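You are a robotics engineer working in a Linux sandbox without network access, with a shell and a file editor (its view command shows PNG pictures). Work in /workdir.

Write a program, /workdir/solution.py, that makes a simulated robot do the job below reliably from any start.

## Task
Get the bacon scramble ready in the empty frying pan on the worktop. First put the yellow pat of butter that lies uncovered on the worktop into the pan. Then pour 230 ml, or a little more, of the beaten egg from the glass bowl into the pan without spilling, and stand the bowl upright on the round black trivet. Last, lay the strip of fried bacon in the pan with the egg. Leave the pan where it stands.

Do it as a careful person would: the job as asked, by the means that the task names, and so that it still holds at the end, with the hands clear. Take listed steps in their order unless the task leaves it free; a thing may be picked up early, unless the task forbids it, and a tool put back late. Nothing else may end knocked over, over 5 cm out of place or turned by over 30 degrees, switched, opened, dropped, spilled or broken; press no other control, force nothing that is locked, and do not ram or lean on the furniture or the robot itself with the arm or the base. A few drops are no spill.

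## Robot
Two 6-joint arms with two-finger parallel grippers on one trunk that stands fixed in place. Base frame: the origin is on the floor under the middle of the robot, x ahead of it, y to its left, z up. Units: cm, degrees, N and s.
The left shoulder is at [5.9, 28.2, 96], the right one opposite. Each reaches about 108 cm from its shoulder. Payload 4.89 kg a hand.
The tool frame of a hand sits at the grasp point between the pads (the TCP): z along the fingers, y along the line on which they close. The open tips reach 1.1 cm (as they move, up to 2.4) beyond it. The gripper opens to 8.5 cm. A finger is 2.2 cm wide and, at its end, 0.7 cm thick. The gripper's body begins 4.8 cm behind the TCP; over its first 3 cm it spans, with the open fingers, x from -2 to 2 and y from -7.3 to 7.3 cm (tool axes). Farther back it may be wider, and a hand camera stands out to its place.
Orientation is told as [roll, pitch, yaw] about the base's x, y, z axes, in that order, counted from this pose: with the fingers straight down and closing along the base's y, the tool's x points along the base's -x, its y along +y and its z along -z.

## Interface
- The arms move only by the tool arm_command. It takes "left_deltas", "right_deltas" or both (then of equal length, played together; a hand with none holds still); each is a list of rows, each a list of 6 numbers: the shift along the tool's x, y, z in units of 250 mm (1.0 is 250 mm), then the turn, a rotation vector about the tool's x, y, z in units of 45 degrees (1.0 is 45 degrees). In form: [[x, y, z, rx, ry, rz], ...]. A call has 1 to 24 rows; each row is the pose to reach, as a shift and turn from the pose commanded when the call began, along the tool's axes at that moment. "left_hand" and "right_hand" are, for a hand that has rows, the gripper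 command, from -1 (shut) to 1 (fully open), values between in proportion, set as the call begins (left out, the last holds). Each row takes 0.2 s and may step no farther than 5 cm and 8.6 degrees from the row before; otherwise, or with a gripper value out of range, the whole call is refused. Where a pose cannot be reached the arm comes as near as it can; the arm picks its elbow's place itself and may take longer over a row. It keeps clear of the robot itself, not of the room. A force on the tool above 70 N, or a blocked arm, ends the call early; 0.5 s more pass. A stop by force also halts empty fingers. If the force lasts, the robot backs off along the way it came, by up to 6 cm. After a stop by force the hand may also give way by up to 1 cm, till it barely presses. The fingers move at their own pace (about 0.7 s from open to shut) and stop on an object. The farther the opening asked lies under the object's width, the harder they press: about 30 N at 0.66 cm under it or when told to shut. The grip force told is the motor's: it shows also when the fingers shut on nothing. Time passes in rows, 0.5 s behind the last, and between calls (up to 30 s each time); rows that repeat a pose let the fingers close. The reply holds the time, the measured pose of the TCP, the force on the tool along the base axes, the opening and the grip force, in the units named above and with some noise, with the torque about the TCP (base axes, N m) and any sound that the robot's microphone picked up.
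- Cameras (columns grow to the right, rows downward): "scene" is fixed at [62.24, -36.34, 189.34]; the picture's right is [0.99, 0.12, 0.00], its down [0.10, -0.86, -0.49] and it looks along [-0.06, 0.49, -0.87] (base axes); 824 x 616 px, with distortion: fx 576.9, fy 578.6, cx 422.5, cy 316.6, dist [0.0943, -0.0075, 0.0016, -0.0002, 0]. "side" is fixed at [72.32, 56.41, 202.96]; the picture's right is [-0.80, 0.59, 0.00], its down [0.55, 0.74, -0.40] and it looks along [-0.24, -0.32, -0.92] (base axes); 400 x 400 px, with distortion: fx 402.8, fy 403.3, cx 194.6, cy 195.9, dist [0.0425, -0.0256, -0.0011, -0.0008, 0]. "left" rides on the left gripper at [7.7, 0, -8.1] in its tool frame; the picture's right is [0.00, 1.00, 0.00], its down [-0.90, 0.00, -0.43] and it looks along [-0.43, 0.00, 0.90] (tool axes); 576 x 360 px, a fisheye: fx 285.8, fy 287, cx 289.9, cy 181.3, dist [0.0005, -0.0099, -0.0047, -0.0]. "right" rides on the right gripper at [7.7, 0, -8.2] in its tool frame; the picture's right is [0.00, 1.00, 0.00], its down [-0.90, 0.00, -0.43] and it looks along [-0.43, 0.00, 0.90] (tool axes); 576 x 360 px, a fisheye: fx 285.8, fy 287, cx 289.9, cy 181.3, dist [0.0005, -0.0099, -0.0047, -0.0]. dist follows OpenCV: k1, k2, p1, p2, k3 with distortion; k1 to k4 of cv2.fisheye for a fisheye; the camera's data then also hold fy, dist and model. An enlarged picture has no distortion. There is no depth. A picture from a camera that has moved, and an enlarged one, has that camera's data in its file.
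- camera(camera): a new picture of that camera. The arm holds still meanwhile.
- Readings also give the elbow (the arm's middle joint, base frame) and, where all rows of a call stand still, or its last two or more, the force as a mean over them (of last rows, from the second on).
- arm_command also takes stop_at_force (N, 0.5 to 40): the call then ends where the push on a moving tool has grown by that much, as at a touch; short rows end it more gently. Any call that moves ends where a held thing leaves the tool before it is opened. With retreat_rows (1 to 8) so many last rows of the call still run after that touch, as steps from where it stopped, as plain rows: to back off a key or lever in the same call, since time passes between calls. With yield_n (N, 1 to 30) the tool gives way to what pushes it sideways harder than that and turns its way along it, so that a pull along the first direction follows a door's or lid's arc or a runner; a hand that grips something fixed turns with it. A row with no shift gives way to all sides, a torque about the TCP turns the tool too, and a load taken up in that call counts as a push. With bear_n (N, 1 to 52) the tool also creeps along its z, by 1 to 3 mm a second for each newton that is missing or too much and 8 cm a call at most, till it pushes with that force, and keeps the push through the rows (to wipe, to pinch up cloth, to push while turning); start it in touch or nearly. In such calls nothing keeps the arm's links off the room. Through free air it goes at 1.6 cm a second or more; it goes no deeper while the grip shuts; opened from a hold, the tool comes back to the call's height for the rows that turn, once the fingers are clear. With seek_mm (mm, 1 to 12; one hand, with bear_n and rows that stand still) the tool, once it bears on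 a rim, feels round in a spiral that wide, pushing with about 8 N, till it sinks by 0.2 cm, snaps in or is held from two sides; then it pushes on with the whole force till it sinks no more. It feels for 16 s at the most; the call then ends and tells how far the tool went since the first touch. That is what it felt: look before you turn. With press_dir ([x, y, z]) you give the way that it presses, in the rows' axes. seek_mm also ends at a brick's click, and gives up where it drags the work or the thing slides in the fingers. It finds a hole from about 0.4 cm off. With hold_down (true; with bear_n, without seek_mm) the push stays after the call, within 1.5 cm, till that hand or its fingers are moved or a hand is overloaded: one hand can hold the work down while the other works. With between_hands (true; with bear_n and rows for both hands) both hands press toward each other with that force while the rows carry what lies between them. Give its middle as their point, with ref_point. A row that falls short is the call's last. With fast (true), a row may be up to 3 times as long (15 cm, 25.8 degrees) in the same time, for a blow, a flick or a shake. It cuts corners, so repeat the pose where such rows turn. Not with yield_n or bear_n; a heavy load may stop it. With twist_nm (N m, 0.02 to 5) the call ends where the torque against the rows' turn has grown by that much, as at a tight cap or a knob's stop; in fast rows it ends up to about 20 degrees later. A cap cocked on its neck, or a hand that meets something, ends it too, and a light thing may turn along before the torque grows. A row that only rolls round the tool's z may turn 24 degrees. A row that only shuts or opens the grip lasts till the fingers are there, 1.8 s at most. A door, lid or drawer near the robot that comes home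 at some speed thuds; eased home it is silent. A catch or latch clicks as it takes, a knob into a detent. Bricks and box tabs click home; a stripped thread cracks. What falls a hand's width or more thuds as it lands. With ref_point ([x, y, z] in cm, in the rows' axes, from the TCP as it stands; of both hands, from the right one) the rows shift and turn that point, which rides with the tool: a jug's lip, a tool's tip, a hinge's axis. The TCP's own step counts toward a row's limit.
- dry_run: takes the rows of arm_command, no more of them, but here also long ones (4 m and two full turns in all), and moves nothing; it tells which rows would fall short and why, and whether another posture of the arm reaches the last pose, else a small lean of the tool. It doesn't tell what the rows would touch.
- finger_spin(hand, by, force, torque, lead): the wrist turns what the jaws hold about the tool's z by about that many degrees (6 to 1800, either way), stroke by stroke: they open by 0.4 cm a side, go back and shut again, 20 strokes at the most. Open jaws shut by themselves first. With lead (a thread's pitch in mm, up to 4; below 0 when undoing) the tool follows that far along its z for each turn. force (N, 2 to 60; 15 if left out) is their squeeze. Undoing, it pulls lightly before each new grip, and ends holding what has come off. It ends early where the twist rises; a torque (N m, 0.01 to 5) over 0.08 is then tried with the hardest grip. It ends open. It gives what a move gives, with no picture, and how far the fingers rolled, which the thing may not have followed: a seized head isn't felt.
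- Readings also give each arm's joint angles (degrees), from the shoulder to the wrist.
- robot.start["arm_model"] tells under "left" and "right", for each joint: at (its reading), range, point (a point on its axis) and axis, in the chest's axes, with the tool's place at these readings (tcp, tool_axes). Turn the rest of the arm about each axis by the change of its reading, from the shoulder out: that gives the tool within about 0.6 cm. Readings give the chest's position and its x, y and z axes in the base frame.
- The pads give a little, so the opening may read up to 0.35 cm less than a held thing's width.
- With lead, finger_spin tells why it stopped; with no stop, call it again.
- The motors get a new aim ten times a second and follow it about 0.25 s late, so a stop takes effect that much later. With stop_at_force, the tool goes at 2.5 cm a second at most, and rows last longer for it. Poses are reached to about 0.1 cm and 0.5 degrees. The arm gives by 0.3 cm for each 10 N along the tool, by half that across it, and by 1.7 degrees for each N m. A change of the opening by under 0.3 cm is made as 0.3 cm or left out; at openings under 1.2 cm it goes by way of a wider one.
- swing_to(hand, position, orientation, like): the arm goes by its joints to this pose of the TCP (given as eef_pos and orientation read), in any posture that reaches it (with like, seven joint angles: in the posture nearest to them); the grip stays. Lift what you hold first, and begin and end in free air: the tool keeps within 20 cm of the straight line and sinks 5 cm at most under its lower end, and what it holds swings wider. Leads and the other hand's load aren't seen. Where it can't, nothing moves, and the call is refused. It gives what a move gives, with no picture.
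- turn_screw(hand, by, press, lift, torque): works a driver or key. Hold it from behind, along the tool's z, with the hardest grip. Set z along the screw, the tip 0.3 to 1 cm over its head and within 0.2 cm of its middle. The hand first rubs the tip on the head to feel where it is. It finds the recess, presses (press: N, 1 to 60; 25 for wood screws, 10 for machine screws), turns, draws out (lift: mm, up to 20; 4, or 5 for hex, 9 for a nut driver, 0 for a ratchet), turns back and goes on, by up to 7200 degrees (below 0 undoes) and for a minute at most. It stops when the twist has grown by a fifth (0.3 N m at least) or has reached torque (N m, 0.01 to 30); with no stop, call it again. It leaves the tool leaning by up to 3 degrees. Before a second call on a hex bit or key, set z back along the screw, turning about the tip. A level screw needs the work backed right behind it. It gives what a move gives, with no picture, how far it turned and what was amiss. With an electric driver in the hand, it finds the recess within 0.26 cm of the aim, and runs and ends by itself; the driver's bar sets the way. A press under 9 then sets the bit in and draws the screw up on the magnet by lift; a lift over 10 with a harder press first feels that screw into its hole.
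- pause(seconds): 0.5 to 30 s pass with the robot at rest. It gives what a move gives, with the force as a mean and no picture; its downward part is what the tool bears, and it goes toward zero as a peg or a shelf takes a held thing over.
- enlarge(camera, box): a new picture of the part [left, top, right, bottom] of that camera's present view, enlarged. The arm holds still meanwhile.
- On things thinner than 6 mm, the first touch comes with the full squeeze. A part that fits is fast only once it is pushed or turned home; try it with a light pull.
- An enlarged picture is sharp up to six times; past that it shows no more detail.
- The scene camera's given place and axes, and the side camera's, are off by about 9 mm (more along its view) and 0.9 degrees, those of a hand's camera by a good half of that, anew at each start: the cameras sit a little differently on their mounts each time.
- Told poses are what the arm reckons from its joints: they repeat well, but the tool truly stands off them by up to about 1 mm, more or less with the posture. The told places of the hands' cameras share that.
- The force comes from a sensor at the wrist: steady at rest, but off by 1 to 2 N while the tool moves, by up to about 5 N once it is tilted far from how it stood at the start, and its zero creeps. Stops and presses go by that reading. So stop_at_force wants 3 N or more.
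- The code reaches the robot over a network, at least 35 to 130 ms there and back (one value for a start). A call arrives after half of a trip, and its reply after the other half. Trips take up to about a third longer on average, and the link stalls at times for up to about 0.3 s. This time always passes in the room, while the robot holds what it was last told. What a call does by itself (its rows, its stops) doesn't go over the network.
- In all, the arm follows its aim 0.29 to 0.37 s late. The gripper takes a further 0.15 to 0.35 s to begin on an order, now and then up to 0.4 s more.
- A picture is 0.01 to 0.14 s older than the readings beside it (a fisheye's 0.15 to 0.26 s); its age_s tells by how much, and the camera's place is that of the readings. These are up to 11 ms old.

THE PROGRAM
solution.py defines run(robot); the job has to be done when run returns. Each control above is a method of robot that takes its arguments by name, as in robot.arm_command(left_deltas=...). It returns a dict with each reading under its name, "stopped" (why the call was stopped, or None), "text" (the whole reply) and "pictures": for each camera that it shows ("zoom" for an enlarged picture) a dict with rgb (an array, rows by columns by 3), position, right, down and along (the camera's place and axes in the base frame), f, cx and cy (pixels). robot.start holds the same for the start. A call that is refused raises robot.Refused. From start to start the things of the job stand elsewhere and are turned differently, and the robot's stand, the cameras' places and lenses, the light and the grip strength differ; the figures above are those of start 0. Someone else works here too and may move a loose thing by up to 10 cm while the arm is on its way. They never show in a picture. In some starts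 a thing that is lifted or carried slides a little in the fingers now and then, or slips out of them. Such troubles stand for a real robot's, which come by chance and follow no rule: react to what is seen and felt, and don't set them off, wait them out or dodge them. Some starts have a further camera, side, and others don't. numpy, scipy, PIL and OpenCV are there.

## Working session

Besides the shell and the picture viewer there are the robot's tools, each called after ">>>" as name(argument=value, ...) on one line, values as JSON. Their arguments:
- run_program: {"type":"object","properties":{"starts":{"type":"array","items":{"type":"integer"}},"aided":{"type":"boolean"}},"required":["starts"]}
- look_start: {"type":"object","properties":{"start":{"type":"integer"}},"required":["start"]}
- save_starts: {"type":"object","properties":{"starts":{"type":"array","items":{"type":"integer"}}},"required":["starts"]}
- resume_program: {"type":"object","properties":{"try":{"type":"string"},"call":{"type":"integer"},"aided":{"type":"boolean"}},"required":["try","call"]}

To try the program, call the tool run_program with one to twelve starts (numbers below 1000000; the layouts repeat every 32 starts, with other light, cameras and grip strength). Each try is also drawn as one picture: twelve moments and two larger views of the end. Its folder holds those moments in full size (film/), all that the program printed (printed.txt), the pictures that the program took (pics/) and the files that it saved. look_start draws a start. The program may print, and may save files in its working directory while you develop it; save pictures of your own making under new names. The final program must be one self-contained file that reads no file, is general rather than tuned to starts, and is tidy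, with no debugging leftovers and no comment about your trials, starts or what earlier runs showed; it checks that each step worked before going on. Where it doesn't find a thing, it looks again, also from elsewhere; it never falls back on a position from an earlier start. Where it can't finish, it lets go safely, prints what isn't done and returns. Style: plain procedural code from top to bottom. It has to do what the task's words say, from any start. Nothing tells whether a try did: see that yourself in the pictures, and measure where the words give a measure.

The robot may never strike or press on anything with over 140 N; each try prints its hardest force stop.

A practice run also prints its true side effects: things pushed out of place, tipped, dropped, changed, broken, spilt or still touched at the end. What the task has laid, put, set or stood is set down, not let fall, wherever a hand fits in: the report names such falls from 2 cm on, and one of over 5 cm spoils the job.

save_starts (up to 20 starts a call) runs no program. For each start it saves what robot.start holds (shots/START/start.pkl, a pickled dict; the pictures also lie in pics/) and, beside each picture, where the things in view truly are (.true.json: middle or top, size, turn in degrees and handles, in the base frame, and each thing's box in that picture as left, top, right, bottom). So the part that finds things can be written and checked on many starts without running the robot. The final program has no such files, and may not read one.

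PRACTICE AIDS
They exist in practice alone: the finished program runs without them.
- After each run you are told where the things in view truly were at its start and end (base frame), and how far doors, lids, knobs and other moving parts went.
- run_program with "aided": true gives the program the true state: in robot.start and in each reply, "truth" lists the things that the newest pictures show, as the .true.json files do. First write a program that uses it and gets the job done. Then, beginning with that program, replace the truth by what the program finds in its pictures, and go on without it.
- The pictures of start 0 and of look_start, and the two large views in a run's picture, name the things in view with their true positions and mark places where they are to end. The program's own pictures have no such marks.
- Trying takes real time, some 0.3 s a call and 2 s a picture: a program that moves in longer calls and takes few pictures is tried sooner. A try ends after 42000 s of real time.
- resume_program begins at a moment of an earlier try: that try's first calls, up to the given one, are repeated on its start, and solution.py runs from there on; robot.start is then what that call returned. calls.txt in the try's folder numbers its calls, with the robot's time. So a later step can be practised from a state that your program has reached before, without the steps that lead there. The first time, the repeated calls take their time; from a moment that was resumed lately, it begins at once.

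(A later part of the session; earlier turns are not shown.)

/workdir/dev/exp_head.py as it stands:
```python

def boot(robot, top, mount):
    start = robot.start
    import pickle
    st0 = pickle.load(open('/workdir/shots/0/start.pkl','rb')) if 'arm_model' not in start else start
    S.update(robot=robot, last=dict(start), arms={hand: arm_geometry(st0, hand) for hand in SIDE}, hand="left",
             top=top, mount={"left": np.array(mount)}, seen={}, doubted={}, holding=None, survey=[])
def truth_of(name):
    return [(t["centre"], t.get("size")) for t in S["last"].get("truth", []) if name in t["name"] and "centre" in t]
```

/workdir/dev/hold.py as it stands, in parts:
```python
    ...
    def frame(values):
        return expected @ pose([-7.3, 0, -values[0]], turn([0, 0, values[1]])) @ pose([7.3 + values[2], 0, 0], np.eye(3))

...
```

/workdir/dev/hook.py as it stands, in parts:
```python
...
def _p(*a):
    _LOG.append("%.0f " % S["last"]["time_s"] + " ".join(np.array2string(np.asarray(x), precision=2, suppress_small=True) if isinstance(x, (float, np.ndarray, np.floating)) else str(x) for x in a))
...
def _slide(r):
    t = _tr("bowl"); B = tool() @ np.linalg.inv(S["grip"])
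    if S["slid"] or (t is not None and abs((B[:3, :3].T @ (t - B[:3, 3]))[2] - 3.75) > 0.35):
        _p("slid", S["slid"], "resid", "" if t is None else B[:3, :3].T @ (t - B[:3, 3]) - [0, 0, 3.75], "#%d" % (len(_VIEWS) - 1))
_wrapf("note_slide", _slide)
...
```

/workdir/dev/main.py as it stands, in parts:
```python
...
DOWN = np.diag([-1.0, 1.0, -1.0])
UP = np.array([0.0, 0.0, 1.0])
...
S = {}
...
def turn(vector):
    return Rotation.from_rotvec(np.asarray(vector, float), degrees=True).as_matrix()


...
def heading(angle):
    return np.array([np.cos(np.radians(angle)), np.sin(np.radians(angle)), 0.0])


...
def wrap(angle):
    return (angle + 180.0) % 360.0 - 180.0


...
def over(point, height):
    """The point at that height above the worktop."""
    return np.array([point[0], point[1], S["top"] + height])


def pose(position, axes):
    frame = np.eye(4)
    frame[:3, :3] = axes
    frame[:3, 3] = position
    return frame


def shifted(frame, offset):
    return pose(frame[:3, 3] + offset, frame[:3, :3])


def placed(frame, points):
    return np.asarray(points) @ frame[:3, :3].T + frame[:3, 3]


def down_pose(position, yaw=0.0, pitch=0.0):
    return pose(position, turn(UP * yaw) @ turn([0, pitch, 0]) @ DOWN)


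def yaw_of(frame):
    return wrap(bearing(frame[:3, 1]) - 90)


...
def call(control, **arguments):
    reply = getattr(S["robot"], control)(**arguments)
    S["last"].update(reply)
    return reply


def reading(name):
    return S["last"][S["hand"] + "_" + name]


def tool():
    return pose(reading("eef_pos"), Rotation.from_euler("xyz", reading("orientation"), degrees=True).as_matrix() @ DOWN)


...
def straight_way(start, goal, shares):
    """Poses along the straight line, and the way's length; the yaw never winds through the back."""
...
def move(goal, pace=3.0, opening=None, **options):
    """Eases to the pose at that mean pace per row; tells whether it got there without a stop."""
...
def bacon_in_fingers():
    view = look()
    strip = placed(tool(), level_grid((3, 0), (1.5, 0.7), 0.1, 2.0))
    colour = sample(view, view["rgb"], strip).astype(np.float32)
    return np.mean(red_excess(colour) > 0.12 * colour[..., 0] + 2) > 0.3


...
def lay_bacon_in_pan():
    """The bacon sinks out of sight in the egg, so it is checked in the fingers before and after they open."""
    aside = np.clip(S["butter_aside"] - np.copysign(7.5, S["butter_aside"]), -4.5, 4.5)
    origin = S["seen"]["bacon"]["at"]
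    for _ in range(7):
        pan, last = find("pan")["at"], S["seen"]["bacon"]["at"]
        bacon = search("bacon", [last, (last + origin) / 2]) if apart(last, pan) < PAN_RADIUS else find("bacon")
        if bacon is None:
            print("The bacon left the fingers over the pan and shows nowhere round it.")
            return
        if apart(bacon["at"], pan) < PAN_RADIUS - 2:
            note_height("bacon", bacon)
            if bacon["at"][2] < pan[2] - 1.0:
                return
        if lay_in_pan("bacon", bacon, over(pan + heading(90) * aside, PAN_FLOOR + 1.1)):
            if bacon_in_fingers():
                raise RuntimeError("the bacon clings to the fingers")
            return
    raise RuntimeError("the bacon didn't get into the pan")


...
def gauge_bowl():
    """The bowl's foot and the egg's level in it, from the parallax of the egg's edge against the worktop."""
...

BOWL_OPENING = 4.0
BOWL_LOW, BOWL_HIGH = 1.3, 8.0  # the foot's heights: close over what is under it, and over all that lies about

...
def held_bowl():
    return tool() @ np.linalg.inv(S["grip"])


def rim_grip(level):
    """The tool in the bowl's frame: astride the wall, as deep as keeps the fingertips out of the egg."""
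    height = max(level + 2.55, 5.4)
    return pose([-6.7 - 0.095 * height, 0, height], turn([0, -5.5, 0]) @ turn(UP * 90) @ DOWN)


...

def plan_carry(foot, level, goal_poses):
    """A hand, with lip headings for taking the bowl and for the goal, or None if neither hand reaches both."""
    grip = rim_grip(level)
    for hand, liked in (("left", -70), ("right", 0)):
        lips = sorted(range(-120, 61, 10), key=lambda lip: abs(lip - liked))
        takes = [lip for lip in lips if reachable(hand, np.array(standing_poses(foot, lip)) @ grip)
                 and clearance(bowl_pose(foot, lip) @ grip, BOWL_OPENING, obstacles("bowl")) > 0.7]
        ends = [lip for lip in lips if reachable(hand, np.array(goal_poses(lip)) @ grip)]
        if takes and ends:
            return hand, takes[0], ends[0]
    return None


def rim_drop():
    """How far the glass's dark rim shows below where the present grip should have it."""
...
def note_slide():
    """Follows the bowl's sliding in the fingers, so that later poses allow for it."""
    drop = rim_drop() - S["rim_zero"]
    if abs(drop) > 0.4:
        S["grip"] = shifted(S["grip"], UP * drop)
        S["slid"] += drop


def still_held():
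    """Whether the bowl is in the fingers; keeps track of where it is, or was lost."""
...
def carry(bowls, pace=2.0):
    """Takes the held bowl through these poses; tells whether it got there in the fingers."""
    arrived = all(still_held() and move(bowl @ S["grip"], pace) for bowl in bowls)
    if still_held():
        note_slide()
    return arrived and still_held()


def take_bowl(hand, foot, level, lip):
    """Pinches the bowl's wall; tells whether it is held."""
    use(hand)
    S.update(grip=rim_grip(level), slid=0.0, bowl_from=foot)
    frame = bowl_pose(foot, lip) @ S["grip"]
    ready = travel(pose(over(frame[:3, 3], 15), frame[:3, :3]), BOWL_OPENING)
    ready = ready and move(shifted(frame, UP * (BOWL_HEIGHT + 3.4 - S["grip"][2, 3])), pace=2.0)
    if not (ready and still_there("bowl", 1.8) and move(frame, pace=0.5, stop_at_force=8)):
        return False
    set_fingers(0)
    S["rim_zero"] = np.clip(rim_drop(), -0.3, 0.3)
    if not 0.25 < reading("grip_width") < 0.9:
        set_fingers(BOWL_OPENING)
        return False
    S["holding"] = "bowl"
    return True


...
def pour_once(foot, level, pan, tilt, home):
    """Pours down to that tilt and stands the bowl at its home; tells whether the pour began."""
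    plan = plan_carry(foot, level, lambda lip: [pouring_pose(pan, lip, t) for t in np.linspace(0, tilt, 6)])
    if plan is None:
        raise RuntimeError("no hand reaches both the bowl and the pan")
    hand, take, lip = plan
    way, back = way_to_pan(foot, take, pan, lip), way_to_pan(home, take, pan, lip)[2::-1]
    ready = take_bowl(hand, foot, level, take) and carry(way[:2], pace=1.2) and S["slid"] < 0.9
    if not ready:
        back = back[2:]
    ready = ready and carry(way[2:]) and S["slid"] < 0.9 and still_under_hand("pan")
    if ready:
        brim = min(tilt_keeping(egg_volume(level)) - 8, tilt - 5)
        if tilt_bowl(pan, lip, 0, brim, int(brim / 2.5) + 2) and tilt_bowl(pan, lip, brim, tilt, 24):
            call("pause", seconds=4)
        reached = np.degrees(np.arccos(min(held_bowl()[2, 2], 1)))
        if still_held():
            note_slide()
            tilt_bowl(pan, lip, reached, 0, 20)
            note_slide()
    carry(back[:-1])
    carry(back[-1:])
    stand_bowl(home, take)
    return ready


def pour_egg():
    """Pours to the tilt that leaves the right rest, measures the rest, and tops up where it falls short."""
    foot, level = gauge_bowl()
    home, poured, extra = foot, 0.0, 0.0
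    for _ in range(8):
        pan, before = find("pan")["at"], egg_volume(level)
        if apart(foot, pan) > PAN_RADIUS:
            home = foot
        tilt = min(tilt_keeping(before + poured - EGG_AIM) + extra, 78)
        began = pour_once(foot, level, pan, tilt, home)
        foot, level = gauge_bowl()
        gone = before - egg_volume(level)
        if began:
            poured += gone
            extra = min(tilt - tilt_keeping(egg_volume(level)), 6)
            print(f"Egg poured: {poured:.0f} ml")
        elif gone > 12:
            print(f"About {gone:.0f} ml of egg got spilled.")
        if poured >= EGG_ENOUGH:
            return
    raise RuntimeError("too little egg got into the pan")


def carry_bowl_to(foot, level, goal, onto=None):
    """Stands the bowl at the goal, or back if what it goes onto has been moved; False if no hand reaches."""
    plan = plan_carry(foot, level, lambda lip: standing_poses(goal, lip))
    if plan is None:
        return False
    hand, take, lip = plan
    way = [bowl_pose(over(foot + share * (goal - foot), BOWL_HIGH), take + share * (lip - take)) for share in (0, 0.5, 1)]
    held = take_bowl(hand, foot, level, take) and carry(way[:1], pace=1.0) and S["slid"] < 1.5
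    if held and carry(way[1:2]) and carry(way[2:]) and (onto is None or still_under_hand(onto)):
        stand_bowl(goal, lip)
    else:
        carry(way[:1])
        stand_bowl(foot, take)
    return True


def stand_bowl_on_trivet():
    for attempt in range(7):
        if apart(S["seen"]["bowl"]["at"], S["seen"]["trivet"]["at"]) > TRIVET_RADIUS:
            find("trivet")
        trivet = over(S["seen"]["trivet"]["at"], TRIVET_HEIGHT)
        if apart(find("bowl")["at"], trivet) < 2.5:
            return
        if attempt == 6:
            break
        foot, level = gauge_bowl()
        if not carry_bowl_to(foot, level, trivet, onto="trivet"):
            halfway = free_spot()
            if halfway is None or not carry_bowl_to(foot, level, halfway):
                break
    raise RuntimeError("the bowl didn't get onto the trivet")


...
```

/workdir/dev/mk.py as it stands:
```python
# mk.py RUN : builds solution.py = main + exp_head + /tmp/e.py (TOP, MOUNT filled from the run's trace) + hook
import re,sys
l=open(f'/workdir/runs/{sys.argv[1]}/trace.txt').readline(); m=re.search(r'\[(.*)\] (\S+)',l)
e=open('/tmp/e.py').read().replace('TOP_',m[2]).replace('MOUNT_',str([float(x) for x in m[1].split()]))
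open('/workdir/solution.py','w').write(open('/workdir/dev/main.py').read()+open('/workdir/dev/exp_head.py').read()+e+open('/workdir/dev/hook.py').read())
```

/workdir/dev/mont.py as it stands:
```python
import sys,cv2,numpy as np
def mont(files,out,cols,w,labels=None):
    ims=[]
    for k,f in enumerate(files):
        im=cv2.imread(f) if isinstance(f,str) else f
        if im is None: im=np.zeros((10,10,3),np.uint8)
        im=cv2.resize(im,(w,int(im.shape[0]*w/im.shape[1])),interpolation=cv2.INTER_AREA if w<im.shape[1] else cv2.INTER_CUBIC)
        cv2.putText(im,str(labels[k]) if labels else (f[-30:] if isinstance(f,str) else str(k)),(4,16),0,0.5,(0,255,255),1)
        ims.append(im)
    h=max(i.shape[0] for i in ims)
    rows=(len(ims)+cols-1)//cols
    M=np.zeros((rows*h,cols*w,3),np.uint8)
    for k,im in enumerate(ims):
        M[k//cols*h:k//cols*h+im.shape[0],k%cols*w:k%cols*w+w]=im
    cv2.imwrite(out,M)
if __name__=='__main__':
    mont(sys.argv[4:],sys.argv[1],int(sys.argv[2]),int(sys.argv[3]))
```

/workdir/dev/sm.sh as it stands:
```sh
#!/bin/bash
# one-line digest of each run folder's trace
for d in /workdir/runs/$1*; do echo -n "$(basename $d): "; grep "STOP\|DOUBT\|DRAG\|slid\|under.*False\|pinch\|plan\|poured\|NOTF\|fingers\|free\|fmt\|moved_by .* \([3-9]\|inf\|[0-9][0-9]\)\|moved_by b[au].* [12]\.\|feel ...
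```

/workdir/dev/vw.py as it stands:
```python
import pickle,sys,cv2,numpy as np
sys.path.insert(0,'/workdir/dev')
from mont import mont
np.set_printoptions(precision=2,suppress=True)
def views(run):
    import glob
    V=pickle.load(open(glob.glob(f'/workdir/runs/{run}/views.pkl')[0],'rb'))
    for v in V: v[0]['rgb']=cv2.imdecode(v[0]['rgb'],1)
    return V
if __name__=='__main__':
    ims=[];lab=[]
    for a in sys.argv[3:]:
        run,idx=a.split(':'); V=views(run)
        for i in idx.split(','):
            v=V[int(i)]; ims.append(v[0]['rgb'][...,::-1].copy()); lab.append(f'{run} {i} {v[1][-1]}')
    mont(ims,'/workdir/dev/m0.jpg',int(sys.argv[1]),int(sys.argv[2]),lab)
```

```bash
cd /workdir; sed 's/HH/4.9,7/' /tmp/e0.py > /tmp/e.py; python3 dev/mk.py 021_start28
```

```text
(no output)
```

>>> resume_program(try="021_start28", call=104, aided=true)

```text
start 28: the program ran to its end; ended at 678 s after 296 calls; force stops 0; side effects: none; picture: runs/028_start28/film.png
truly, at the start (base frame, cm): pat of butter middle [53.0, 5.0, 91.7]; pan top [63.0, 40.0, 91.4], turned 90.0 degrees; glass mixing bowl middle [73.0, 15.0, 94.8], turned -90.0 degrees; frying pan middle [63.0, 49.6, 95.2], turned 90.0 degrees; trivet top [51.8, -33.7, 92.8], turned 0.0 degrees; strip of fried bacon middle [51.4, 18.3, 91.3], turned 144.0 degrees; trivet middle [51.8, -33.7, 91.9], turned 0.0 degrees; toaster browning dial middle [81.7, 53.5, 94.8], turned to 100.0 degrees (shut 0.0, open 250.0)
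truly, at the end (base frame, cm): pat of butter middle [63.1, 45.0, 92.1]; pan top [63.0, 40.0, 91.4], turned 90.0 degrees; glass mixing bowl middle [71.1, 14.4, 94.8], turned -79.0 degrees; frying pan middle [63.0, 49.6, 95.2], turned 90.0 degrees; trivet top [51.8, -33.7, 92.8], turned 0.0 degrees; strip of fried bacon middle [51.4, 18.3, 91.3], turned 144.0 degrees; whisk middle [75.0, 0.1, 93.0], turned 159.0 degrees; egg carton lid middle [101.5, 28.0, 96.9], turned to -0.0 degrees (shut 0.0, open 150.0); ramekin middle [98.2, 6.0, 93.3], turned -90.0 degrees; top drawer middle [69.1, 45.0, 77.6], slid to 0.0 (shut 0.0, open 63.0); egg carton middle [101.5, 28.0, 92.7], turned -90.0 degrees; toaster browning dial middle [81.7, 53.5, 94.8], turned to 100.0 degrees (shut 0.0, open 250.0); salt shaker middle [107.5, 11.5, 95.4], turned -90.0 degrees; toaster cancel button middle [82.0, 59.5, 94.8], slid to -0.0 (shut 0.0, open 0.2); pepper mill middle [107.0, 4.0, 100.0], turned -90.0 degrees; dish cloth middle [51.0, -65.3, 91.1], its own corners [[38.9, -55.8, 91.1], [41.0, -76.2, 91.1], [61.7, -74.2, 91.5], [59.6, -53.9, 91.1]], 100% lying open
truly, parts that move: toaster browning dial turns from 0 (shut) to 250 (open) degrees: 100 at the start, 100 to 100 on the way, 100 at the end; toaster cancel button slides from 0 (shut) to 2 (open) mm: -0 at the start, -0 to -0 on the way, -0 at the end; toaster lever slides from 0 (shut) to 76 (open) mm: -0 at the start, -0 to -0 on the way, -0 at the end; top drawer slides from 0 (shut) to 630 (open) mm: 0 at the start, 0 to 0 on the way, 0 at the end; egg carton lid turns from 0 (shut) to 150 (open) degrees: -0 at the start, -0 to -0 on the way, -0 at the end; second drawer slides from 0 (shut) to 630 (open) mm: 0 at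 the start, 0 to 0 on the way, 0 at the end
7 t350 0.4 [0.92, 0.76, 0.76] d-3.0 tilt 7 rim 1.5
8 t374 0.44 [0.44, 0.44, 0.36] d-0.2 tilt 2 rim 0.6
15 t532 0.4 [0.36, 0.36, 0.36] d-0.6 tilt 2 rim 1.0
16 t556 0.44 [0.52, 0.36, 0.36] d-0.9 tilt 2 rim 1.3
18 t602 0.4 [0.36, 0.36, 0.36] d-0.3 tilt 2 rim 0.7
carries 22
```

```bash
cd /workdir/dev
cat > /tmp/ed.py <<'E'
s=open('/workdir/dev/main.py').read()
def rep(a,b,n=1):
    global s
    assert s.count(a)==n,(s.count(a),a)
    s=s.replace(a,b)
rep('''def rim_grip(level):
    """The tool in the bowl's frame: astride the wall, as deep as keeps the fingertips out of the egg."""
    height = max(level + 2.55, 5.4)
    return pose([-6.7 - 0.095 * height, 0, height], turn([0, -5.5, 0]) @ turn(UP * 90) @ DOWN)
''','''def rim_grip(slide=0.0, sag=0.0):
    """The tool in the bowl's frame: astride the wall, as deep as that is straight, unless the bowl has slid or sagged."""
    height = 4.9 + slide
    grip = pose([-6.7 - 0.095 * height, 0, height], turn([0, -5.5, 0]) @ turn(UP * 90) @ DOWN)
    pivot = placed(grip, [0, 0, 1.2])
    return pose(pivot, turn([0, -sag, 0])) @ shifted(grip, -pivot)
''')
rep('''def plan_carry(foot, level, goal_poses):''','''def plan_carry(foot, goal_poses):''')
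rep('''    grip = rim_grip(level)
    for hand''','''    grip = rim_grip()
    for hand''')
rep('''    """Follows the bowl's sliding in the fingers, so that later poses allow for it."""
    drop = rim_drop() - S["rim_zero"]
    if abs(drop) > 0.4:
        S["grip"] = shifted(S["grip"], UP * drop)
        S["slid"] += drop
''','''    """Follows the bowl's sliding in the fingers, and its sagging, which wedges them apart, so that later poses allow for it."""
    wedged = reading("grip_width") - BOWL_WALL
    S["sag"] = min(np.degrees(wedged / 2.4), 20) if wedged > 0.27 else 0.0
    S["grip"] = rim_grip(S["slid"], S["sag"])
    drop = rim_drop() - S["rim_zero"]
    if abs(drop) > 0.4:
        S["slid"] += drop
        S["grip"] = rim_grip(S["slid"], S["sag"])


def firmly_held(leeway):
    return S["slid"] < leeway and not S["sag"]
''')
rep('''BOWL_OPENING = 4.0
''','''BOWL_OPENING, BOWL_WALL = 4.0, 0.4
''')
rep('def take_bowl(hand, foot, level, lip):','def take_bowl(hand, foot, lip):')
rep('S.update(grip=rim_grip(level), slid=0.0, bowl_from=foot)','S.update(grip=rim_grip(), slid=0.0, sag=0.0, bowl_from=foot)')
rep('plan_carry(foot, level, lambda','plan_carry(foot, lambda',2)
rep('take_bowl(hand, foot, level, take)','take_bowl(hand, foot, take)',2)
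rep('carry(way[:2], pace=1.2) and S["slid"] < 0.9','carry(way[:2], pace=1.2) and firmly_held(0.9)')
rep('carry(way[2:]) and S["slid"] < 0.9 and','carry(way[2:]) and firmly_held(1.7) and')
rep('pace=1.0) and S["slid"] < 1.5','pace=1.0) and firmly_held(1.7)')
rep('def carry_bowl_to(foot, level, goal, onto=None):','def carry_bowl_to(foot, goal, onto=None):')
rep('''        foot, level = gauge_bowl()
        if not carry_bowl_to(foot, level, trivet, onto="trivet"):''','''        foot = gauge_bowl()[0]
        if not carry_bowl_to(foot, trivet, onto="trivet"):''')
rep('carry_bowl_to(foot, level, halfway)','carry_bowl_to(foot, halfway)')
rep('''            if bacon_in_fingers():
                raise''','''            move(shifted(tool(), heading(90) * -np.copysign(5, aside)))
            if bacon_in_fingers():
                raise''')
open('/workdir/dev/main.py','w').write(s)
E
python3 /tmp/ed.py; cat > /tmp/r1.py <<'E'
import sys,numpy as np; sys.path.insert(0,'/workdir/dev'); import main as M
from vw import views
from main import *
for run,H,lean,ws in (('027_start28',5.9,5.5,[.44,.88,.36,.92,.48]),('028_start28',4.9,7,[.76,.36,.36,.36,.36])):
    V=views(run); V=V[-5:]
    for v,w in zip(V,ws):
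        M.look=lambda: v[0]; M.tool=lambda: v[2]; M.reading=lambda n: w
        S.update(top=v[6],slid=H-4.9,rim_zero=0.0); M.note_slide(); B=M.held_bowl()
        t=[t for t in v[4] if 'bowl' in t['name'] and 'centre' in t][0]
        print(run,w,'slid %.1f sag %.0f'%(S['slid']-H+4.9,S['sag']),'true tilt',t['tilt'],'centre err',np.round(np.array(t['centre'])-placed(B,[0,0,3.75]),1),'model tilt %.0f'%np.degrees(np.arccos(B[2,2])))
E
python3 /tmp/r1.py
```

```text
027_start28 0.44 slid 0.7 sag 0 true tilt 0 centre err [0.1 0.  0.4] model tilt 0
027_start28 0.88 slid 1.4 sag 11 true tilt 12 centre err [0.2 0.1 0.1] model tilt 11
027_start28 0.36 slid 0.7 sag 0 true tilt 0 centre err [ 0.1 -0.1  0.2] model tilt 0
027_start28 0.92 slid 1.5 sag 12 true tilt 14 centre err [ 0.   0.1 -0.1] model tilt 12
027_start28 0.48 slid 1.2 sag 0 true tilt 2 centre err [ 0.1  0.1 -0.2] model tilt 0
028_start28 0.76 slid 2.1 sag 9 true tilt 7 centre err [ 0.1 -0.   0. ] model tilt 7
028_start28 0.36 slid 0.6 sag 0 true tilt 2 centre err [ 0.2 -0.   0.2] model tilt 1
028_start28 0.36 slid 1.0 sag 0 true tilt 2 centre err [ 0.1 -0.   0.2] model tilt 1
028_start28 0.36 slid 1.4 sag 0 true tilt 2 centre err [0.1 0.  0.2] model tilt 2
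028_start28 0.36 slid 0.7 sag 0 true tilt 2 centre err [ 0.1 -0.   0.1] model tilt 1
```

```bash
cd /workdir/dev; cat > /tmp/ed.py <<'E'
s=open('/workdir/dev/main.py').read()
def rep(a,b,n=1):
    global s
    assert s.count(a)==n,(s.count(a),a)
    s=s.replace(a,b)
rep('''    arrived = all(still_held() and move(bowl @ S["grip"], pace) for bowl in bowls)
    if still_held():
        note_slide()
    return arrived and still_held()
''','''    for bowl in bowls:
        arrived = still_held() and move(bowl @ S["grip"], pace)
        if still_held():
            note_slide()
        if not (arrived and still_held()):
            return False
    return True
''')
rep('''    carry(back[:-1])
    carry(back[-1:])
''','''    carry(back)
''')
rep('if held and carry(way[1:2]) and carry(way[2:]) and (onto','if held and carry(way[1:]) and (onto')
open('/workdir/dev/main.py','w').write(s)
h=open('/workdir/dev/hook.py').read()
h=h.replace('''    if S["slid"] or (''','''    if (S["slid"], S["sag"]) != S.get("_was", (0, 0)) or (''').replace('''_p("slid", S["slid"], "resid"''','''S["_was"] = (S["slid"], S["sag"]); _p("slid", S["slid"], S["sag"], "resid"''')
open('/workdir/dev/hook.py','w').write(h)
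E
python3 /tmp/ed.py; cp main.py main_v3.py; cat main.py hook.py > ../solution.py; python3 -c "import ast;ast.parse(open('/workdir/solution.py').read())"
```

```text
(no output)
```

>>> run_program(starts=[16,18,28,30,3,31])

```text
start 16: the program ran to its end; ended at 469 s after 304 calls; force stops 0; side effects: none; picture: runs/029_start16/film.png
truly, at the start (base frame, cm): pat of butter middle [58.0, -5.0, 91.7]; pan top [71.5, 35.8, 91.4], turned 93.0 degrees; glass mixing bowl middle [78.0, 5.0, 94.8], turned -90.0 degrees; frying pan middle [71.1, 45.3, 95.2], turned 93.0 degrees; trivet top [51.1, -19.4, 92.8], turned -8.0 degrees; strip of fried bacon middle [46.5, 8.9, 91.3], turned 64.0 degrees; trivet middle [51.1, -19.4, 91.9], turned -8.0 degrees
truly, at the end (base frame, cm): pat of butter middle [71.6, 39.4, 93.1]; pan top [71.5, 35.8, 91.4], turned 93.0 degrees; glass mixing bowl middle [51.2, -19.6, 96.6], turned -91.0 degrees; frying pan middle [71.1, 45.3, 95.2], turned 93.0 degrees; trivet top [51.1, -19.4, 92.8], turned -8.0 degrees; strip of fried bacon middle [71.3, 31.8, 91.7], turned 6.0 degrees
truly, parts that move: toaster browning dial turns from 0 (shut) to 250 (open) degrees: 100 at the start, 100 to 100 on the way, 100 at the end; top drawer slides from 0 (shut) to 630 (open) mm: 0 at the start, 0 to 0 on the way, 0 at the end; toaster cancel button slides from 0 (shut) to 2 (open) mm: -0 at the start, -0 to -0 on the way, -0 at the end; toaster lever slides from 0 (shut) to 76 (open) mm: -0 at the start, -0 to -0 on the way, -0 at the end; egg carton lid turns from 0 (shut) to 150 (open) degrees: -0 at the start, -0 to -0 on the way, -0 at the end; second drawer slides from 0 (shut) to 630 (open) mm: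 0 at the start, 0 to 0 on the way, 0 at the end; range oven dial turns from 0 (shut) to 260 (open) degrees: 0 at the start, 0 to 0 on the way, 0 at the end
Done: put the butter in the pan
Egg poured: 255 ml
Done: pour the egg
Done: stand the bowl on the trivet
Done: lay the bacon in the pan

start 18: the program ran to its end; ended at 446 s after 281 calls; force stops 0; side effects: none; picture: runs/029_start18/film.png
truly, at the start (base frame, cm): pat of butter middle [53.0, 5.0, 91.7]; pan top [63.0, 40.0, 91.4], turned 90.0 degrees; glass mixing bowl middle [73.0, 15.0, 94.8], turned -90.0 degrees; frying pan middle [63.0, 49.5, 95.2], turned 90.0 degrees; trivet top [46.1, -30.1, 92.8], turned -28.0 degrees; strip of fried bacon middle [41.5, 15.0, 91.3], turned -95.0 degrees; trivet middle [46.1, -30.1, 91.9], turned -28.0 degrees; whisk middle [75.0, 0.1, 93.0], turned 159.0 degrees; slice of thick bread middle [74.5, -21.0, 93.8]; bread board middle [75.0, -27.0, 91.8], turned -90.0 degrees
truly, at the end (base frame, cm): pat of butter middle [63.0, 46.8, 93.1]; pan top [63.0, 40.0, 91.4], turned 90.0 degrees; glass mixing bowl middle [46.2, -30.2, 96.6], turned -89.0 degrees; frying pan middle [63.0, 49.5, 95.2], turned 90.0 degrees; trivet top [46.1, -30.1, 92.8], turned -28.0 degrees; strip of fried bacon middle [63.0, 39.6, 91.7], turned -174.0 degrees; dish cloth middle [51.0, -65.4, 91.1], its own corners [[38.9, -55.8, 91.1], [41.0, -76.2, 91.1], [61.7, -74.2, 91.5], [59.6, -53.9, 91.1]], 100% lying open
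truly, parts that move: toaster browning dial turns from 0 (shut) to 250 (open) degrees: 100 at the start, 100 to 100 on the way, 100 at the end; top drawer slides from 0 (shut) to 630 (open) mm: 0 at the start, 0 to 0 on the way, 0 at the end; toaster cancel button slides from 0 (shut) to 2 (open) mm: -0 at the start, -0 to -0 on the way, -0 at the end; toaster lever slides from 0 (shut) to 76 (open) mm: -0 at the start, -0 to -0 on the way, -0 at the end; egg carton lid turns from 0 (shut) to 150 (open) degrees: -0 at the start, -0 to -0 on the way, -0 at the end; second drawer slides from 0 (shut) to 630 (open) mm: 0 at the start, 0 to 0 on the way, 0 at the end; range oven dial turns from 0 (shut) to 260 (open) degrees: 0 at the start, 0 to 0 on the way, 0 at the end
Done: put the butter in the pan
Egg poured: 254 ml
Done: pour the egg
Done: stand the bowl on the trivet
Done: lay the bacon in the pan

start 28: the program ran to its end; ended at 464 s after 290 calls; force stops 0; side effects: none; picture: runs/029_start28/film.png
truly, at the start (base frame, cm): pat of butter middle [53.0, 5.0, 91.7]; pan top [63.0, 40.0, 91.4], turned 90.0 degrees; glass mixing bowl middle [73.0, 15.0, 94.8], turned -90.0 degrees; frying pan middle [63.0, 49.6, 95.2], turned 90.0 degrees; trivet top [51.8, -33.7, 92.8], turned 0.0 degrees; strip of fried bacon middle [51.4, 18.3, 91.3], turned 144.0 degrees; trivet middle [51.8, -33.7, 91.9], turned 0.0 degrees; toaster browning dial middle [81.7, 53.5, 94.8], turned to 100.0 degrees (shut 0.0, open 250.0)
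truly, at the end (base frame, cm): pat of butter middle [63.0, 43.7, 93.1]; pan top [63.0, 40.0, 91.4], turned 90.0 degrees; glass mixing bowl middle [51.9, -33.8, 96.6], turned -89.0 degrees; frying pan middle [63.0, 49.6, 95.2], turned 90.0 degrees; trivet top [51.8, -33.7, 92.8], turned 0.0 degrees; strip of fried bacon middle [63.1, 36.0, 91.7], turned -174.0 degrees; dish cloth middle [51.0, -65.3, 91.1], its own corners [[38.9, -55.8, 91.1], [41.0, -76.2, 91.1], [61.7, -74.2, 91.5], [59.6, -53.9, 91.1]], 100% lying open
truly, parts that move: toaster browning dial turns from 0 (shut) to 250 (open) degrees: 100 at the start, 100 to 100 on the way, 100 at the end; top drawer slides from 0 (shut) to 630 (open) mm: 0 at the start, 0 to 0 on the way, 0 at the end; toaster lever slides from 0 (shut) to 76 (open) mm: -0 at the start, -0 to -0 on the way, -0 at the end; toaster cancel button slides from 0 (shut) to 2 (open) mm: -0 at the start, -0 to -0 on the way, -0 at the end; egg carton lid turns from 0 (shut) to 150 (open) degrees: -0 at the start, -0 to -0 on the way, -0 at the end; second drawer slides from 0 (shut) to 630 (open) mm: 0 at the start, 0 to 0 on the way, 0 at the end; range oven dial turns from 0 (shut) to 260 (open) degrees: 0 at the start, 0 to 0 on the way, 0 at the end
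Done: put the butter in the pan
Egg poured: 257 ml
Done: pour the egg
Done: stand the bowl on the trivet
Done: lay the bacon in the pan

start 30: the program ran to its end; ended at 484 s after 328 calls; force stops 0; side effects: none; picture: runs/029_start30/film.png
truly, at the start (base frame, cm): pat of butter middle [53.0, 0.0, 91.7]; pan top [66.4, 38.4, 91.4], turned -175.0 degrees; glass mixing bowl middle [73.0, 10.0, 94.8], turned -90.0 degrees; frying pan middle [56.9, 37.7, 95.2], turned -175.0 degrees; trivet top [50.6, -26.9, 92.8], turned 55.0 degrees; strip of fried bacon middle [48.0, 13.8, 91.3], turned -159.0 degrees; trivet middle [50.6, -26.9, 91.9], turned 55.0 degrees; slice of thick bread middle [74.5, -26.0, 93.8]; slice of thick bread middle [75.1, -38.2, 93.7]; bread board middle [75.0, -32.0, 91.8], turned -90.0 degrees
truly, at the end (base frame, cm): pat of butter middle [66.4, 42.1, 93.1]; pan top [66.4, 38.4, 91.4], turned -176.0 degrees; glass mixing bowl middle [50.6, -27.1, 96.6], turned -92.0 degrees; frying pan middle [56.9, 37.7, 95.2], turned -176.0 degrees; trivet top [50.6, -26.9, 92.8], turned 55.0 degrees; strip of fried bacon middle [65.9, 32.9, 91.7], turned 167.0 degrees; dish cloth middle [51.0, -70.3, 91.1], its own corners [[38.9, -60.8, 91.1], [41.0, -81.2, 91.1], [61.7, -79.2, 91.5], [59.6, -58.9, 91.1]], 100% lying open; range oven dial middle [42.2, 78.5, 85.3], turned to 0.0 degrees (shut 0.0, open 260.0)
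truly, parts that move: toaster browning dial turns from 0 (shut) to 250 (open) degrees: 100 at the start, 100 to 100 on the way, 100 at the end; toaster cancel button slides from 0 (shut) to 2 (open) mm: -0 at the start, -0 to -0 on the way, -0 at the end; toaster lever slides from 0 (shut) to 76 (open) mm: -0 at the start, -0 to -0 on the way, -0 at the end; egg carton lid turns from 0 (shut) to 150 (open) degrees: -0 at the start, -0 to -0 on the way, -0 at the end; range oven dial turns from 0 (shut) to 260 (open) degrees: 0 at the start, 0 to 0 on the way, 0 at the end
Done: put the butter in the pan
Egg poured: 259 ml
Done: pour the egg
Done: stand the bowl on the trivet
The bacon left the fingers over the pan and shows nowhere round it.
Done: lay the bacon in the pan

start 3: the program ran to its end; ended at 526 s after 323 calls; force stops 0; side effects: none; picture: runs/029_start3/film.png
truly, at the start (base frame, cm): pat of butter middle [58.0, 5.0, 91.7]; pan top [68.0, 40.0, 91.4], turned 90.0 degrees; glass mixing bowl middle [83.4, 17.1, 94.8], turned -96.0 degrees; frying pan middle [68.0, 49.5, 95.2], turned 90.0 degrees; trivet top [58.2, -21.2, 92.8], turned -86.0 degrees; strip of fried bacon middle [46.7, 35.8, 91.3], turned 89.0 degrees; trivet middle [58.2, -21.2, 91.9], turned -86.0 degrees; slice of thick bread middle [79.5, -21.0, 93.8]; whisk middle [80.0, 0.1, 93.0], turned 159.0 degrees; toaster browning dial middle [86.7, 53.5, 94.8], turned to 100.0 degrees (shut 0.0, open 250.0)
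truly, at the end (base frame, cm): pat of butter middle [68.0, 43.0, 93.0]; pan top [68.0, 40.0, 91.4], turned 90.0 degrees; glass mixing bowl middle [58.8, -23.0, 96.6], turned -97.0 degrees; frying pan middle [68.0, 49.5, 95.2], turned 90.0 degrees; trivet top [58.2, -21.2, 92.8], turned -86.0 degrees; strip of fried bacon middle [67.8, 35.5, 91.7], turned 6.0 degrees
truly, parts that move: toaster browning dial turns from 0 (shut) to 250 (open) degrees: 100 at the start, 100 to 100 on the way, 100 at the end; top drawer slides from 0 (shut) to 630 (open) mm: 0 at the start, 0 to 0 on the way, 0 at the end; toaster cancel button slides from 0 (shut) to 2 (open) mm: -0 at the start, -0 to -0 on the way, -0 at the end; egg carton lid turns from 0 (shut) to 150 (open) degrees: -0 at the start, -0 to -0 on the way, -0 at the end; toaster lever slides from 0 (shut) to 76 (open) mm: -0 at the start, -0 to -0 on the way, -0 at the end; second drawer slides from 0 (shut) to 630 (open) mm: 0 at the start, 0 to 0 on the way, 0 at the end; range oven dial turns from 0 (shut) to 260 (open) degrees: 0 at the start, 0 to 0 on the way, 0 at the end
Done: put the butter in the pan
Egg poured: 250 ml
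Done: pour the egg
Done: stand the bowl on the trivet
Done: lay the bacon in the pan

start 31: the program ran to its end; ended at 453 s after 312 calls; force stops 0; side effects: none; picture: runs/029_start31/film.png
truly, at the start (base frame, cm): pat of butter middle [48.0, 0.0, 91.7]; pan top [62.1, 37.7, 91.4], turned 89.0 degrees; glass mixing bowl middle [72.0, 13.0, 94.8], turned -101.0 degrees; frying pan middle [62.3, 47.2, 95.2], turned 89.0 degrees; trivet top [43.1, -14.1, 92.8], turned 64.0 degrees; strip of fried bacon middle [46.6, 8.4, 91.3], turned -146.0 degrees; trivet middle [43.1, -14.1, 91.9], turned 64.0 degrees; toaster browning dial middle [76.7, 48.5, 94.8], turned to 100.0 degrees (shut 0.0, open 250.0)
truly, at the end (base frame, cm): pat of butter middle [62.0, 42.8, 92.1]; pan top [62.1, 37.7, 91.4], turned 89.0 degrees; glass mixing bowl middle [43.0, -14.3, 96.6], turned -97.0 degrees; frying pan middle [62.3, 47.2, 95.2], turned 89.0 degrees; trivet top [43.1, -14.1, 92.8], turned 64.0 degrees; strip of fried bacon middle [62.2, 35.5, 91.7], turned -174.0 degrees; dish cloth middle [46.0, -70.3, 91.1], its own corners [[33.9, -60.8, 91.1], [36.0, -81.2, 91.1], [56.7, -79.2, 91.5], [54.6, -58.9, 91.1]], 100% lying open; range oven dial middle [37.2, 78.5, 85.3], turned to 0.0 degrees (shut 0.0, open 260.0)
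truly, parts that move: toaster browning dial turns from 0 (shut) to 250 (open) degrees: 100 at the start, 100 to 100 on the way, 100 at the end; top drawer slides from 0 (shut) to 630 (open) mm: 0 at the start, 0 to 0 on the way, 0 at the end; toaster lever slides from 0 (shut) to 76 (open) mm: -0 at the start, -0 to -0 on the way, -0 at the end; egg carton lid turns from 0 (shut) to 150 (open) degrees: -0 at the start, -0 to -0 on the way, -0 at the end; toaster cancel button slides from 0 (shut) to 2 (open) mm: -0 at the start, -0 to -0 on the way, -0 at the end; second drawer slides from 0 (shut) to 630 (open) mm: 0 at the start, 0 to 0 on the way, 0 at the end; range oven dial turns from 0 (shut) to 260 (open) degrees: 0 at the start, 0 to 0 on the way, 0 at the end
Done: put the butter in the pan
Egg poured: 252 ml
Done: pour the egg
Done: stand the bowl on the trivet
The bacon left the fingers over the pan and shows nowhere round it.
Done: lay the bacon in the pan
```

```bash
cd /workdir; dev/sm.sh 029 | sed 's/plan (.left., -70, -70); //g; s/pinch butter True/pb/; s/pinch bacon True/pc/' | cut -c1-700; cd dev; python3 - <<'E'
import cv2,numpy as np,glob
ims=[]
for s in (16,18,28,30,3,31):
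    im=cv2.imread(f'/workdir/runs/029_start{s}/film.png')[600:,:640]; im=cv2.resize(im,None,fx=0.66,fy=0.66,interpolation=cv2.INTER_AREA); cv2.putText(im,str(s),(2,20),0,0.7,(0,0,255),2); ims.append(im)
cv2.imwrite('m0.jpg',np.vstack([np.hstack(ims[:3]),np.hstack(ims[3:])]))
E
```

```text
029_start16: 113 pb 3.33 2.; 167 234 poured True tilt 58.11; 289 445 pc 2.88 1.9; 457 in fingers True #53; 464 in fingers False #54; 
029_start18: 108 pb 3.12 2.6; 160 228 poured True tilt 51.07; 281 419 pc 2.88 2.2; 433 in fingers True #53; 441 in fingers False #54; 
029_start28: 118 pb 3.32 2.1; 171 241 poured True tilt 58.91; 295 329 slid 0.4 0. #45; 440 pc 2.88 1.5; 452 in fingers True #53; 460 in fingers False #54; 
029_start3: 111 pb 3.11 3.; 162 180 slid 1.55 0. #21; 193 poured False tilt 47.39; 223 237 slid 0. 0. #31; 291 poured True tilt 47.5; 348 376 slid 0.5 0. #55; 380 slid 0.95 0. #56; 498 pc 2.88 2.2; 513 in fingers True #64; 521 in fingers False #65; 
029_start30: 120 pb 3.31 2.1; 171 238 poured True tilt 55.01; 291 444 pc 2.87 1.7; 455 in fingers False #53; 479 NOTFOUND bacon; 
029_start31: 115 pb 3.32 2.3; 166 190 slid 0.45 0. #23; 232 poured True tilt 61.13; 282 305 slid 0. 0. #43; 414 pc 2.88 1.7; 423 STOP bacon 5 left the tool; [62.12 35.34 95.81] off 0.03 w 2.81; 424 in fingers False #53; 448 NOTFOUND bacon; 
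```

View /workdir/dev/m0.jpg

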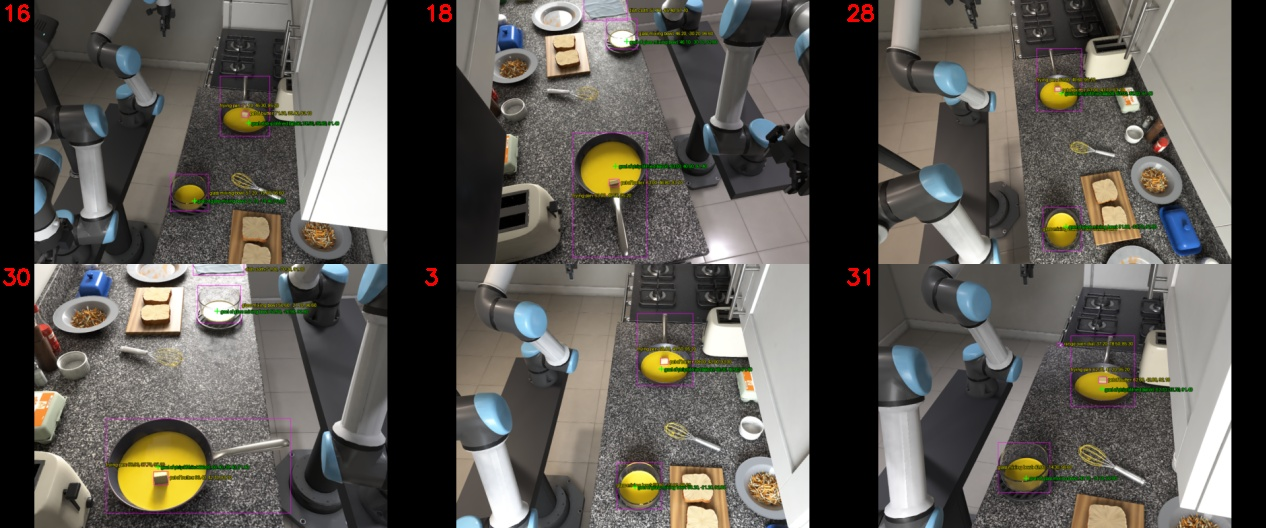

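```bash
cd /workdir; tail -9 runs/029_start30/trace.txt | cut -c1-110; echo; sed -n '/^37[0-9] /,/^40[0-9] /p' runs/029_start3/trace.txt | cut -c1-110; cd dev; python3 vw.py 3 400 029_start30:51,52,53 029_start31:52,53 029_start3:57
```

```text
349 find bacon [48.02 13.76] s 0.98 a 16 err  #50
354 there bacon True #51
358 feel True 93.17 1.1
444 pinch bacon True 2.87 1.7
450 under pan True #52
454 feel False 94.83 0.6
455 in fingers False #53
463 find pan [66.38 38.5 ] s 0.76 a 0 err  #54
479 NOTFOUND bacon

376 slid 0.5 0. resid  #55
380 slid 0.95 0. resid  #56
382 under trivet True #57
388 feel True 98.53 -3.2
403 find bowl [ 58.81 -23.47] s 0.95 a -90 err  #59
```

View /workdir/dev/m0.jpg

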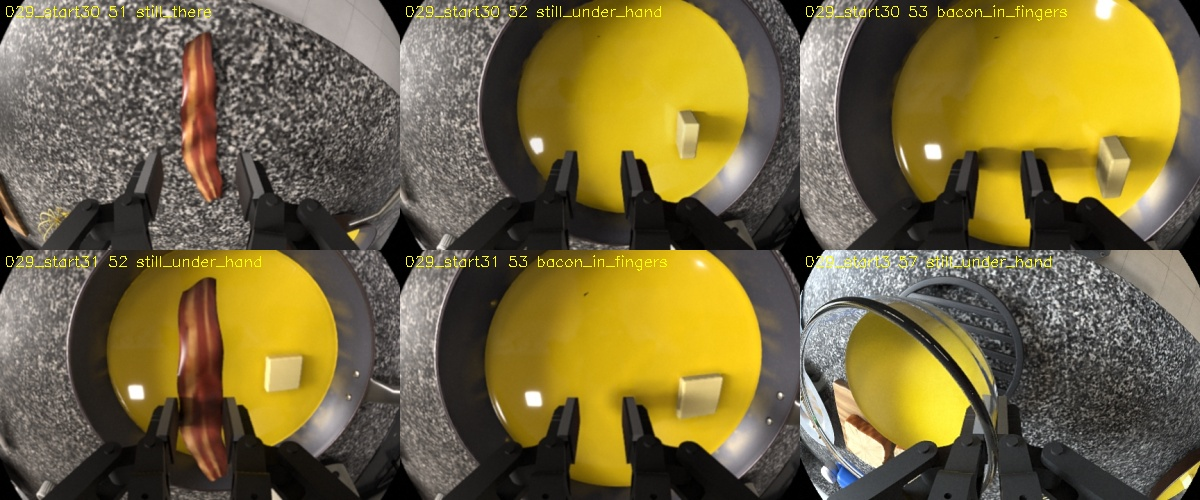

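```bash
cd /workdir; awk '$2>=442 && $2<451' runs/029_start30/calls.txt | tr '\n' ';'; cat > /tmp/e.py <<'E'
def run(robot):
    boot(robot, TOP_, MOUNT_)
    def show(tag):
        call("camera",camera="left")
        t=[t for t in S["last"]["truth"] if "bacon" in t["name"] and "centre" in t]
        T=tool()
        print(tag, round(S["last"]["time_s"],1), "w",reading("grip_width"),"F",reading("finger_force"), [(np.round(T[:3,:3].T@(np.array(x["centre"])-T[:3,3]),1).tolist(),x.get("tilt"),round(wrap(x["yaw"]-yaw_of(T)))) for x in t][:1], S["last"]["stopped"])
    show("took")
    origin=tool(); hang=2.35
    end=down_pose(over((66.4,34.6),1.5+hang))
    lifted, across = (pose(over(frame[:3, 3], 6.3+hang), frame[:3, :3]) for frame in (origin, end))
    move(lifted,pace=1.0); show("lifted")
    for f in straight_way(lifted,across,[0.25,0.5,0.75,1])[0]:
        move(f,pace=2.0); show("go")
    for k in range(3):
        move(lifted,pace=2.0); show("back"); move(across,pace=2.0); show("over")
E
python3 dev/mk.py 029_start30
```

```text
294 442.6 s pause;295 443.7 s pause;296 445.8 s arm_command;297 449.5 s arm_command;298 450.5 s pause;299 450.6 s camera;
```

>>> resume_program(try="029_start30", call=295, aided=true)

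```text
start 30: the program ran to its end; ended at 477 s after 23 calls; force stops 0; side effects: none; picture: runs/030_start30/film.png
truly, at the start (base frame, cm): pat of butter middle [53.0, 0.0, 91.7]; pan top [66.4, 38.4, 91.4], turned -175.0 degrees; glass mixing bowl middle [73.0, 10.0, 94.8], turned -90.0 degrees; frying pan middle [56.9, 37.7, 95.2], turned -175.0 degrees; trivet top [50.6, -26.9, 92.8], turned 55.0 degrees; strip of fried bacon middle [48.0, 13.8, 91.3], turned -159.0 degrees; trivet middle [50.6, -26.9, 91.9], turned 55.0 degrees; slice of thick bread middle [74.5, -26.0, 93.8]; slice of thick bread middle [75.1, -38.2, 93.7]; bread board middle [75.0, -32.0, 91.8], turned -90.0 degrees
truly, at the end (base frame, cm): pat of butter middle [66.4, 42.1, 93.1]; pan top [66.4, 38.4, 91.4], turned -175.0 degrees; glass mixing bowl middle [50.6, -27.1, 96.6], turned -92.0 degrees; frying pan middle [56.9, 37.7, 95.2], turned -175.0 degrees; trivet top [50.6, -26.9, 92.8], turned 55.0 degrees; strip of fried bacon middle [64.9, 32.5, 91.7], turned 168.0 degrees; toaster browning dial middle [81.7, 48.5, 94.8], turned to 100.0 degrees (shut 0.0, open 250.0); top drawer middle [69.1, 40.0, 77.6], slid to 0.0 (shut 0.0, open 63.0); toaster cancel button middle [82.0, 54.5, 94.8], slid to -0.0 (shut 0.0, open 0.2); toaster lever middle [92.6, 51.5, 103.6], slid to -0.0 (shut 0.0, open 7.6); toaster middle [95.7, 51.5, 100.5], turned -90.0 degrees; second drawer middle [69.1, 40.0, 63.3], slid to 0.0 (shut 0.0, open 63.0); egg carton lid middle [101.5, 23.0, 96.9], turned to -0.0 degrees (shut 0.0, open 150.0); egg carton middle [101.5, 23.0, 92.7], turned -90.0 degrees; whisk middle [75.0, -4.9, 93.0], turned 159.0 degrees; dish cloth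 middle [51.0, -70.3, 91.1], its own corners [[38.9, -60.8, 91.1], [41.0, -81.2, 91.1], [61.7, -79.2, 91.5], [59.6, -58.9, 91.1]], 100% lying open
truly, parts that move: toaster browning dial turns from 0 (shut) to 250 (open) degrees: 100 at the start, 100 to 100 on the way, 100 at the end; toaster cancel button slides from 0 (shut) to 2 (open) mm: -0 at the start, -0 to -0 on the way, -0 at the end; toaster lever slides from 0 (shut) to 76 (open) mm: -0 at the start, -0 to -0 on the way, -0 at the end; egg carton lid turns from 0 (shut) to 150 (open) degrees: -0 at the start, -0 to -0 on the way, -0 at the end; range oven dial turns from 0 (shut) to 260 (open) degrees: 0 at the start, 0 to 0 on the way, 0 at the end; top drawer slides from 0 (shut) to 630 (open) mm: 0 at the start, 0 to 0 on the way, 0 at the end; second drawer slides from 0 (shut) to 630 (open) mm: 0 at the start, 0 to 0 on the way, 0 at the end
took 443.7 w 2.87 F 1.5 [([0.0, 0.0, 2.2], 1, -174)] None
lifted 445.9 w 2.87 F 1.8 [([0.0, 0.0, 2.1], 1, -174)] None
go 447.4 w 2.87 F 2.5 [([-0.1, 0.0, 2.2], 1, -175)] None
go 449.0 w 2.87 F 2.6 [([-0.0, 0.1, 2.2], 1, -175)] None
go 450.8 w 2.87 F 2.2 [([-0.0, 0.1, 2.2], 1, -174)] None
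go 453.2 w 2.75 F 0.1 [([1.4, -2.0, 7.9], 1, 167)] None
back 457.1 w 2.75 F 0.0 [([-21.2, 13.5, 7.9], 1, 151)] None
over 461.8 w 2.75 F 0.1 [([1.3, -2.3, 7.9], 1, 166)] None
back 465.5 w 2.75 F 0.1 [([-21.4, 13.3, 8.0], 1, 152)] None
over 469.3 w 2.75 F 0.0 [([1.4, -2.1, 7.8], 1, 168)] None
back 473.1 w 2.75 F 0.1 [([-21.3, 13.3, 8.0], 1, 152)] None
over 476.8 w 2.75 F 0.1 [([1.5, -2.1, 7.9], 1, 168)] None
```

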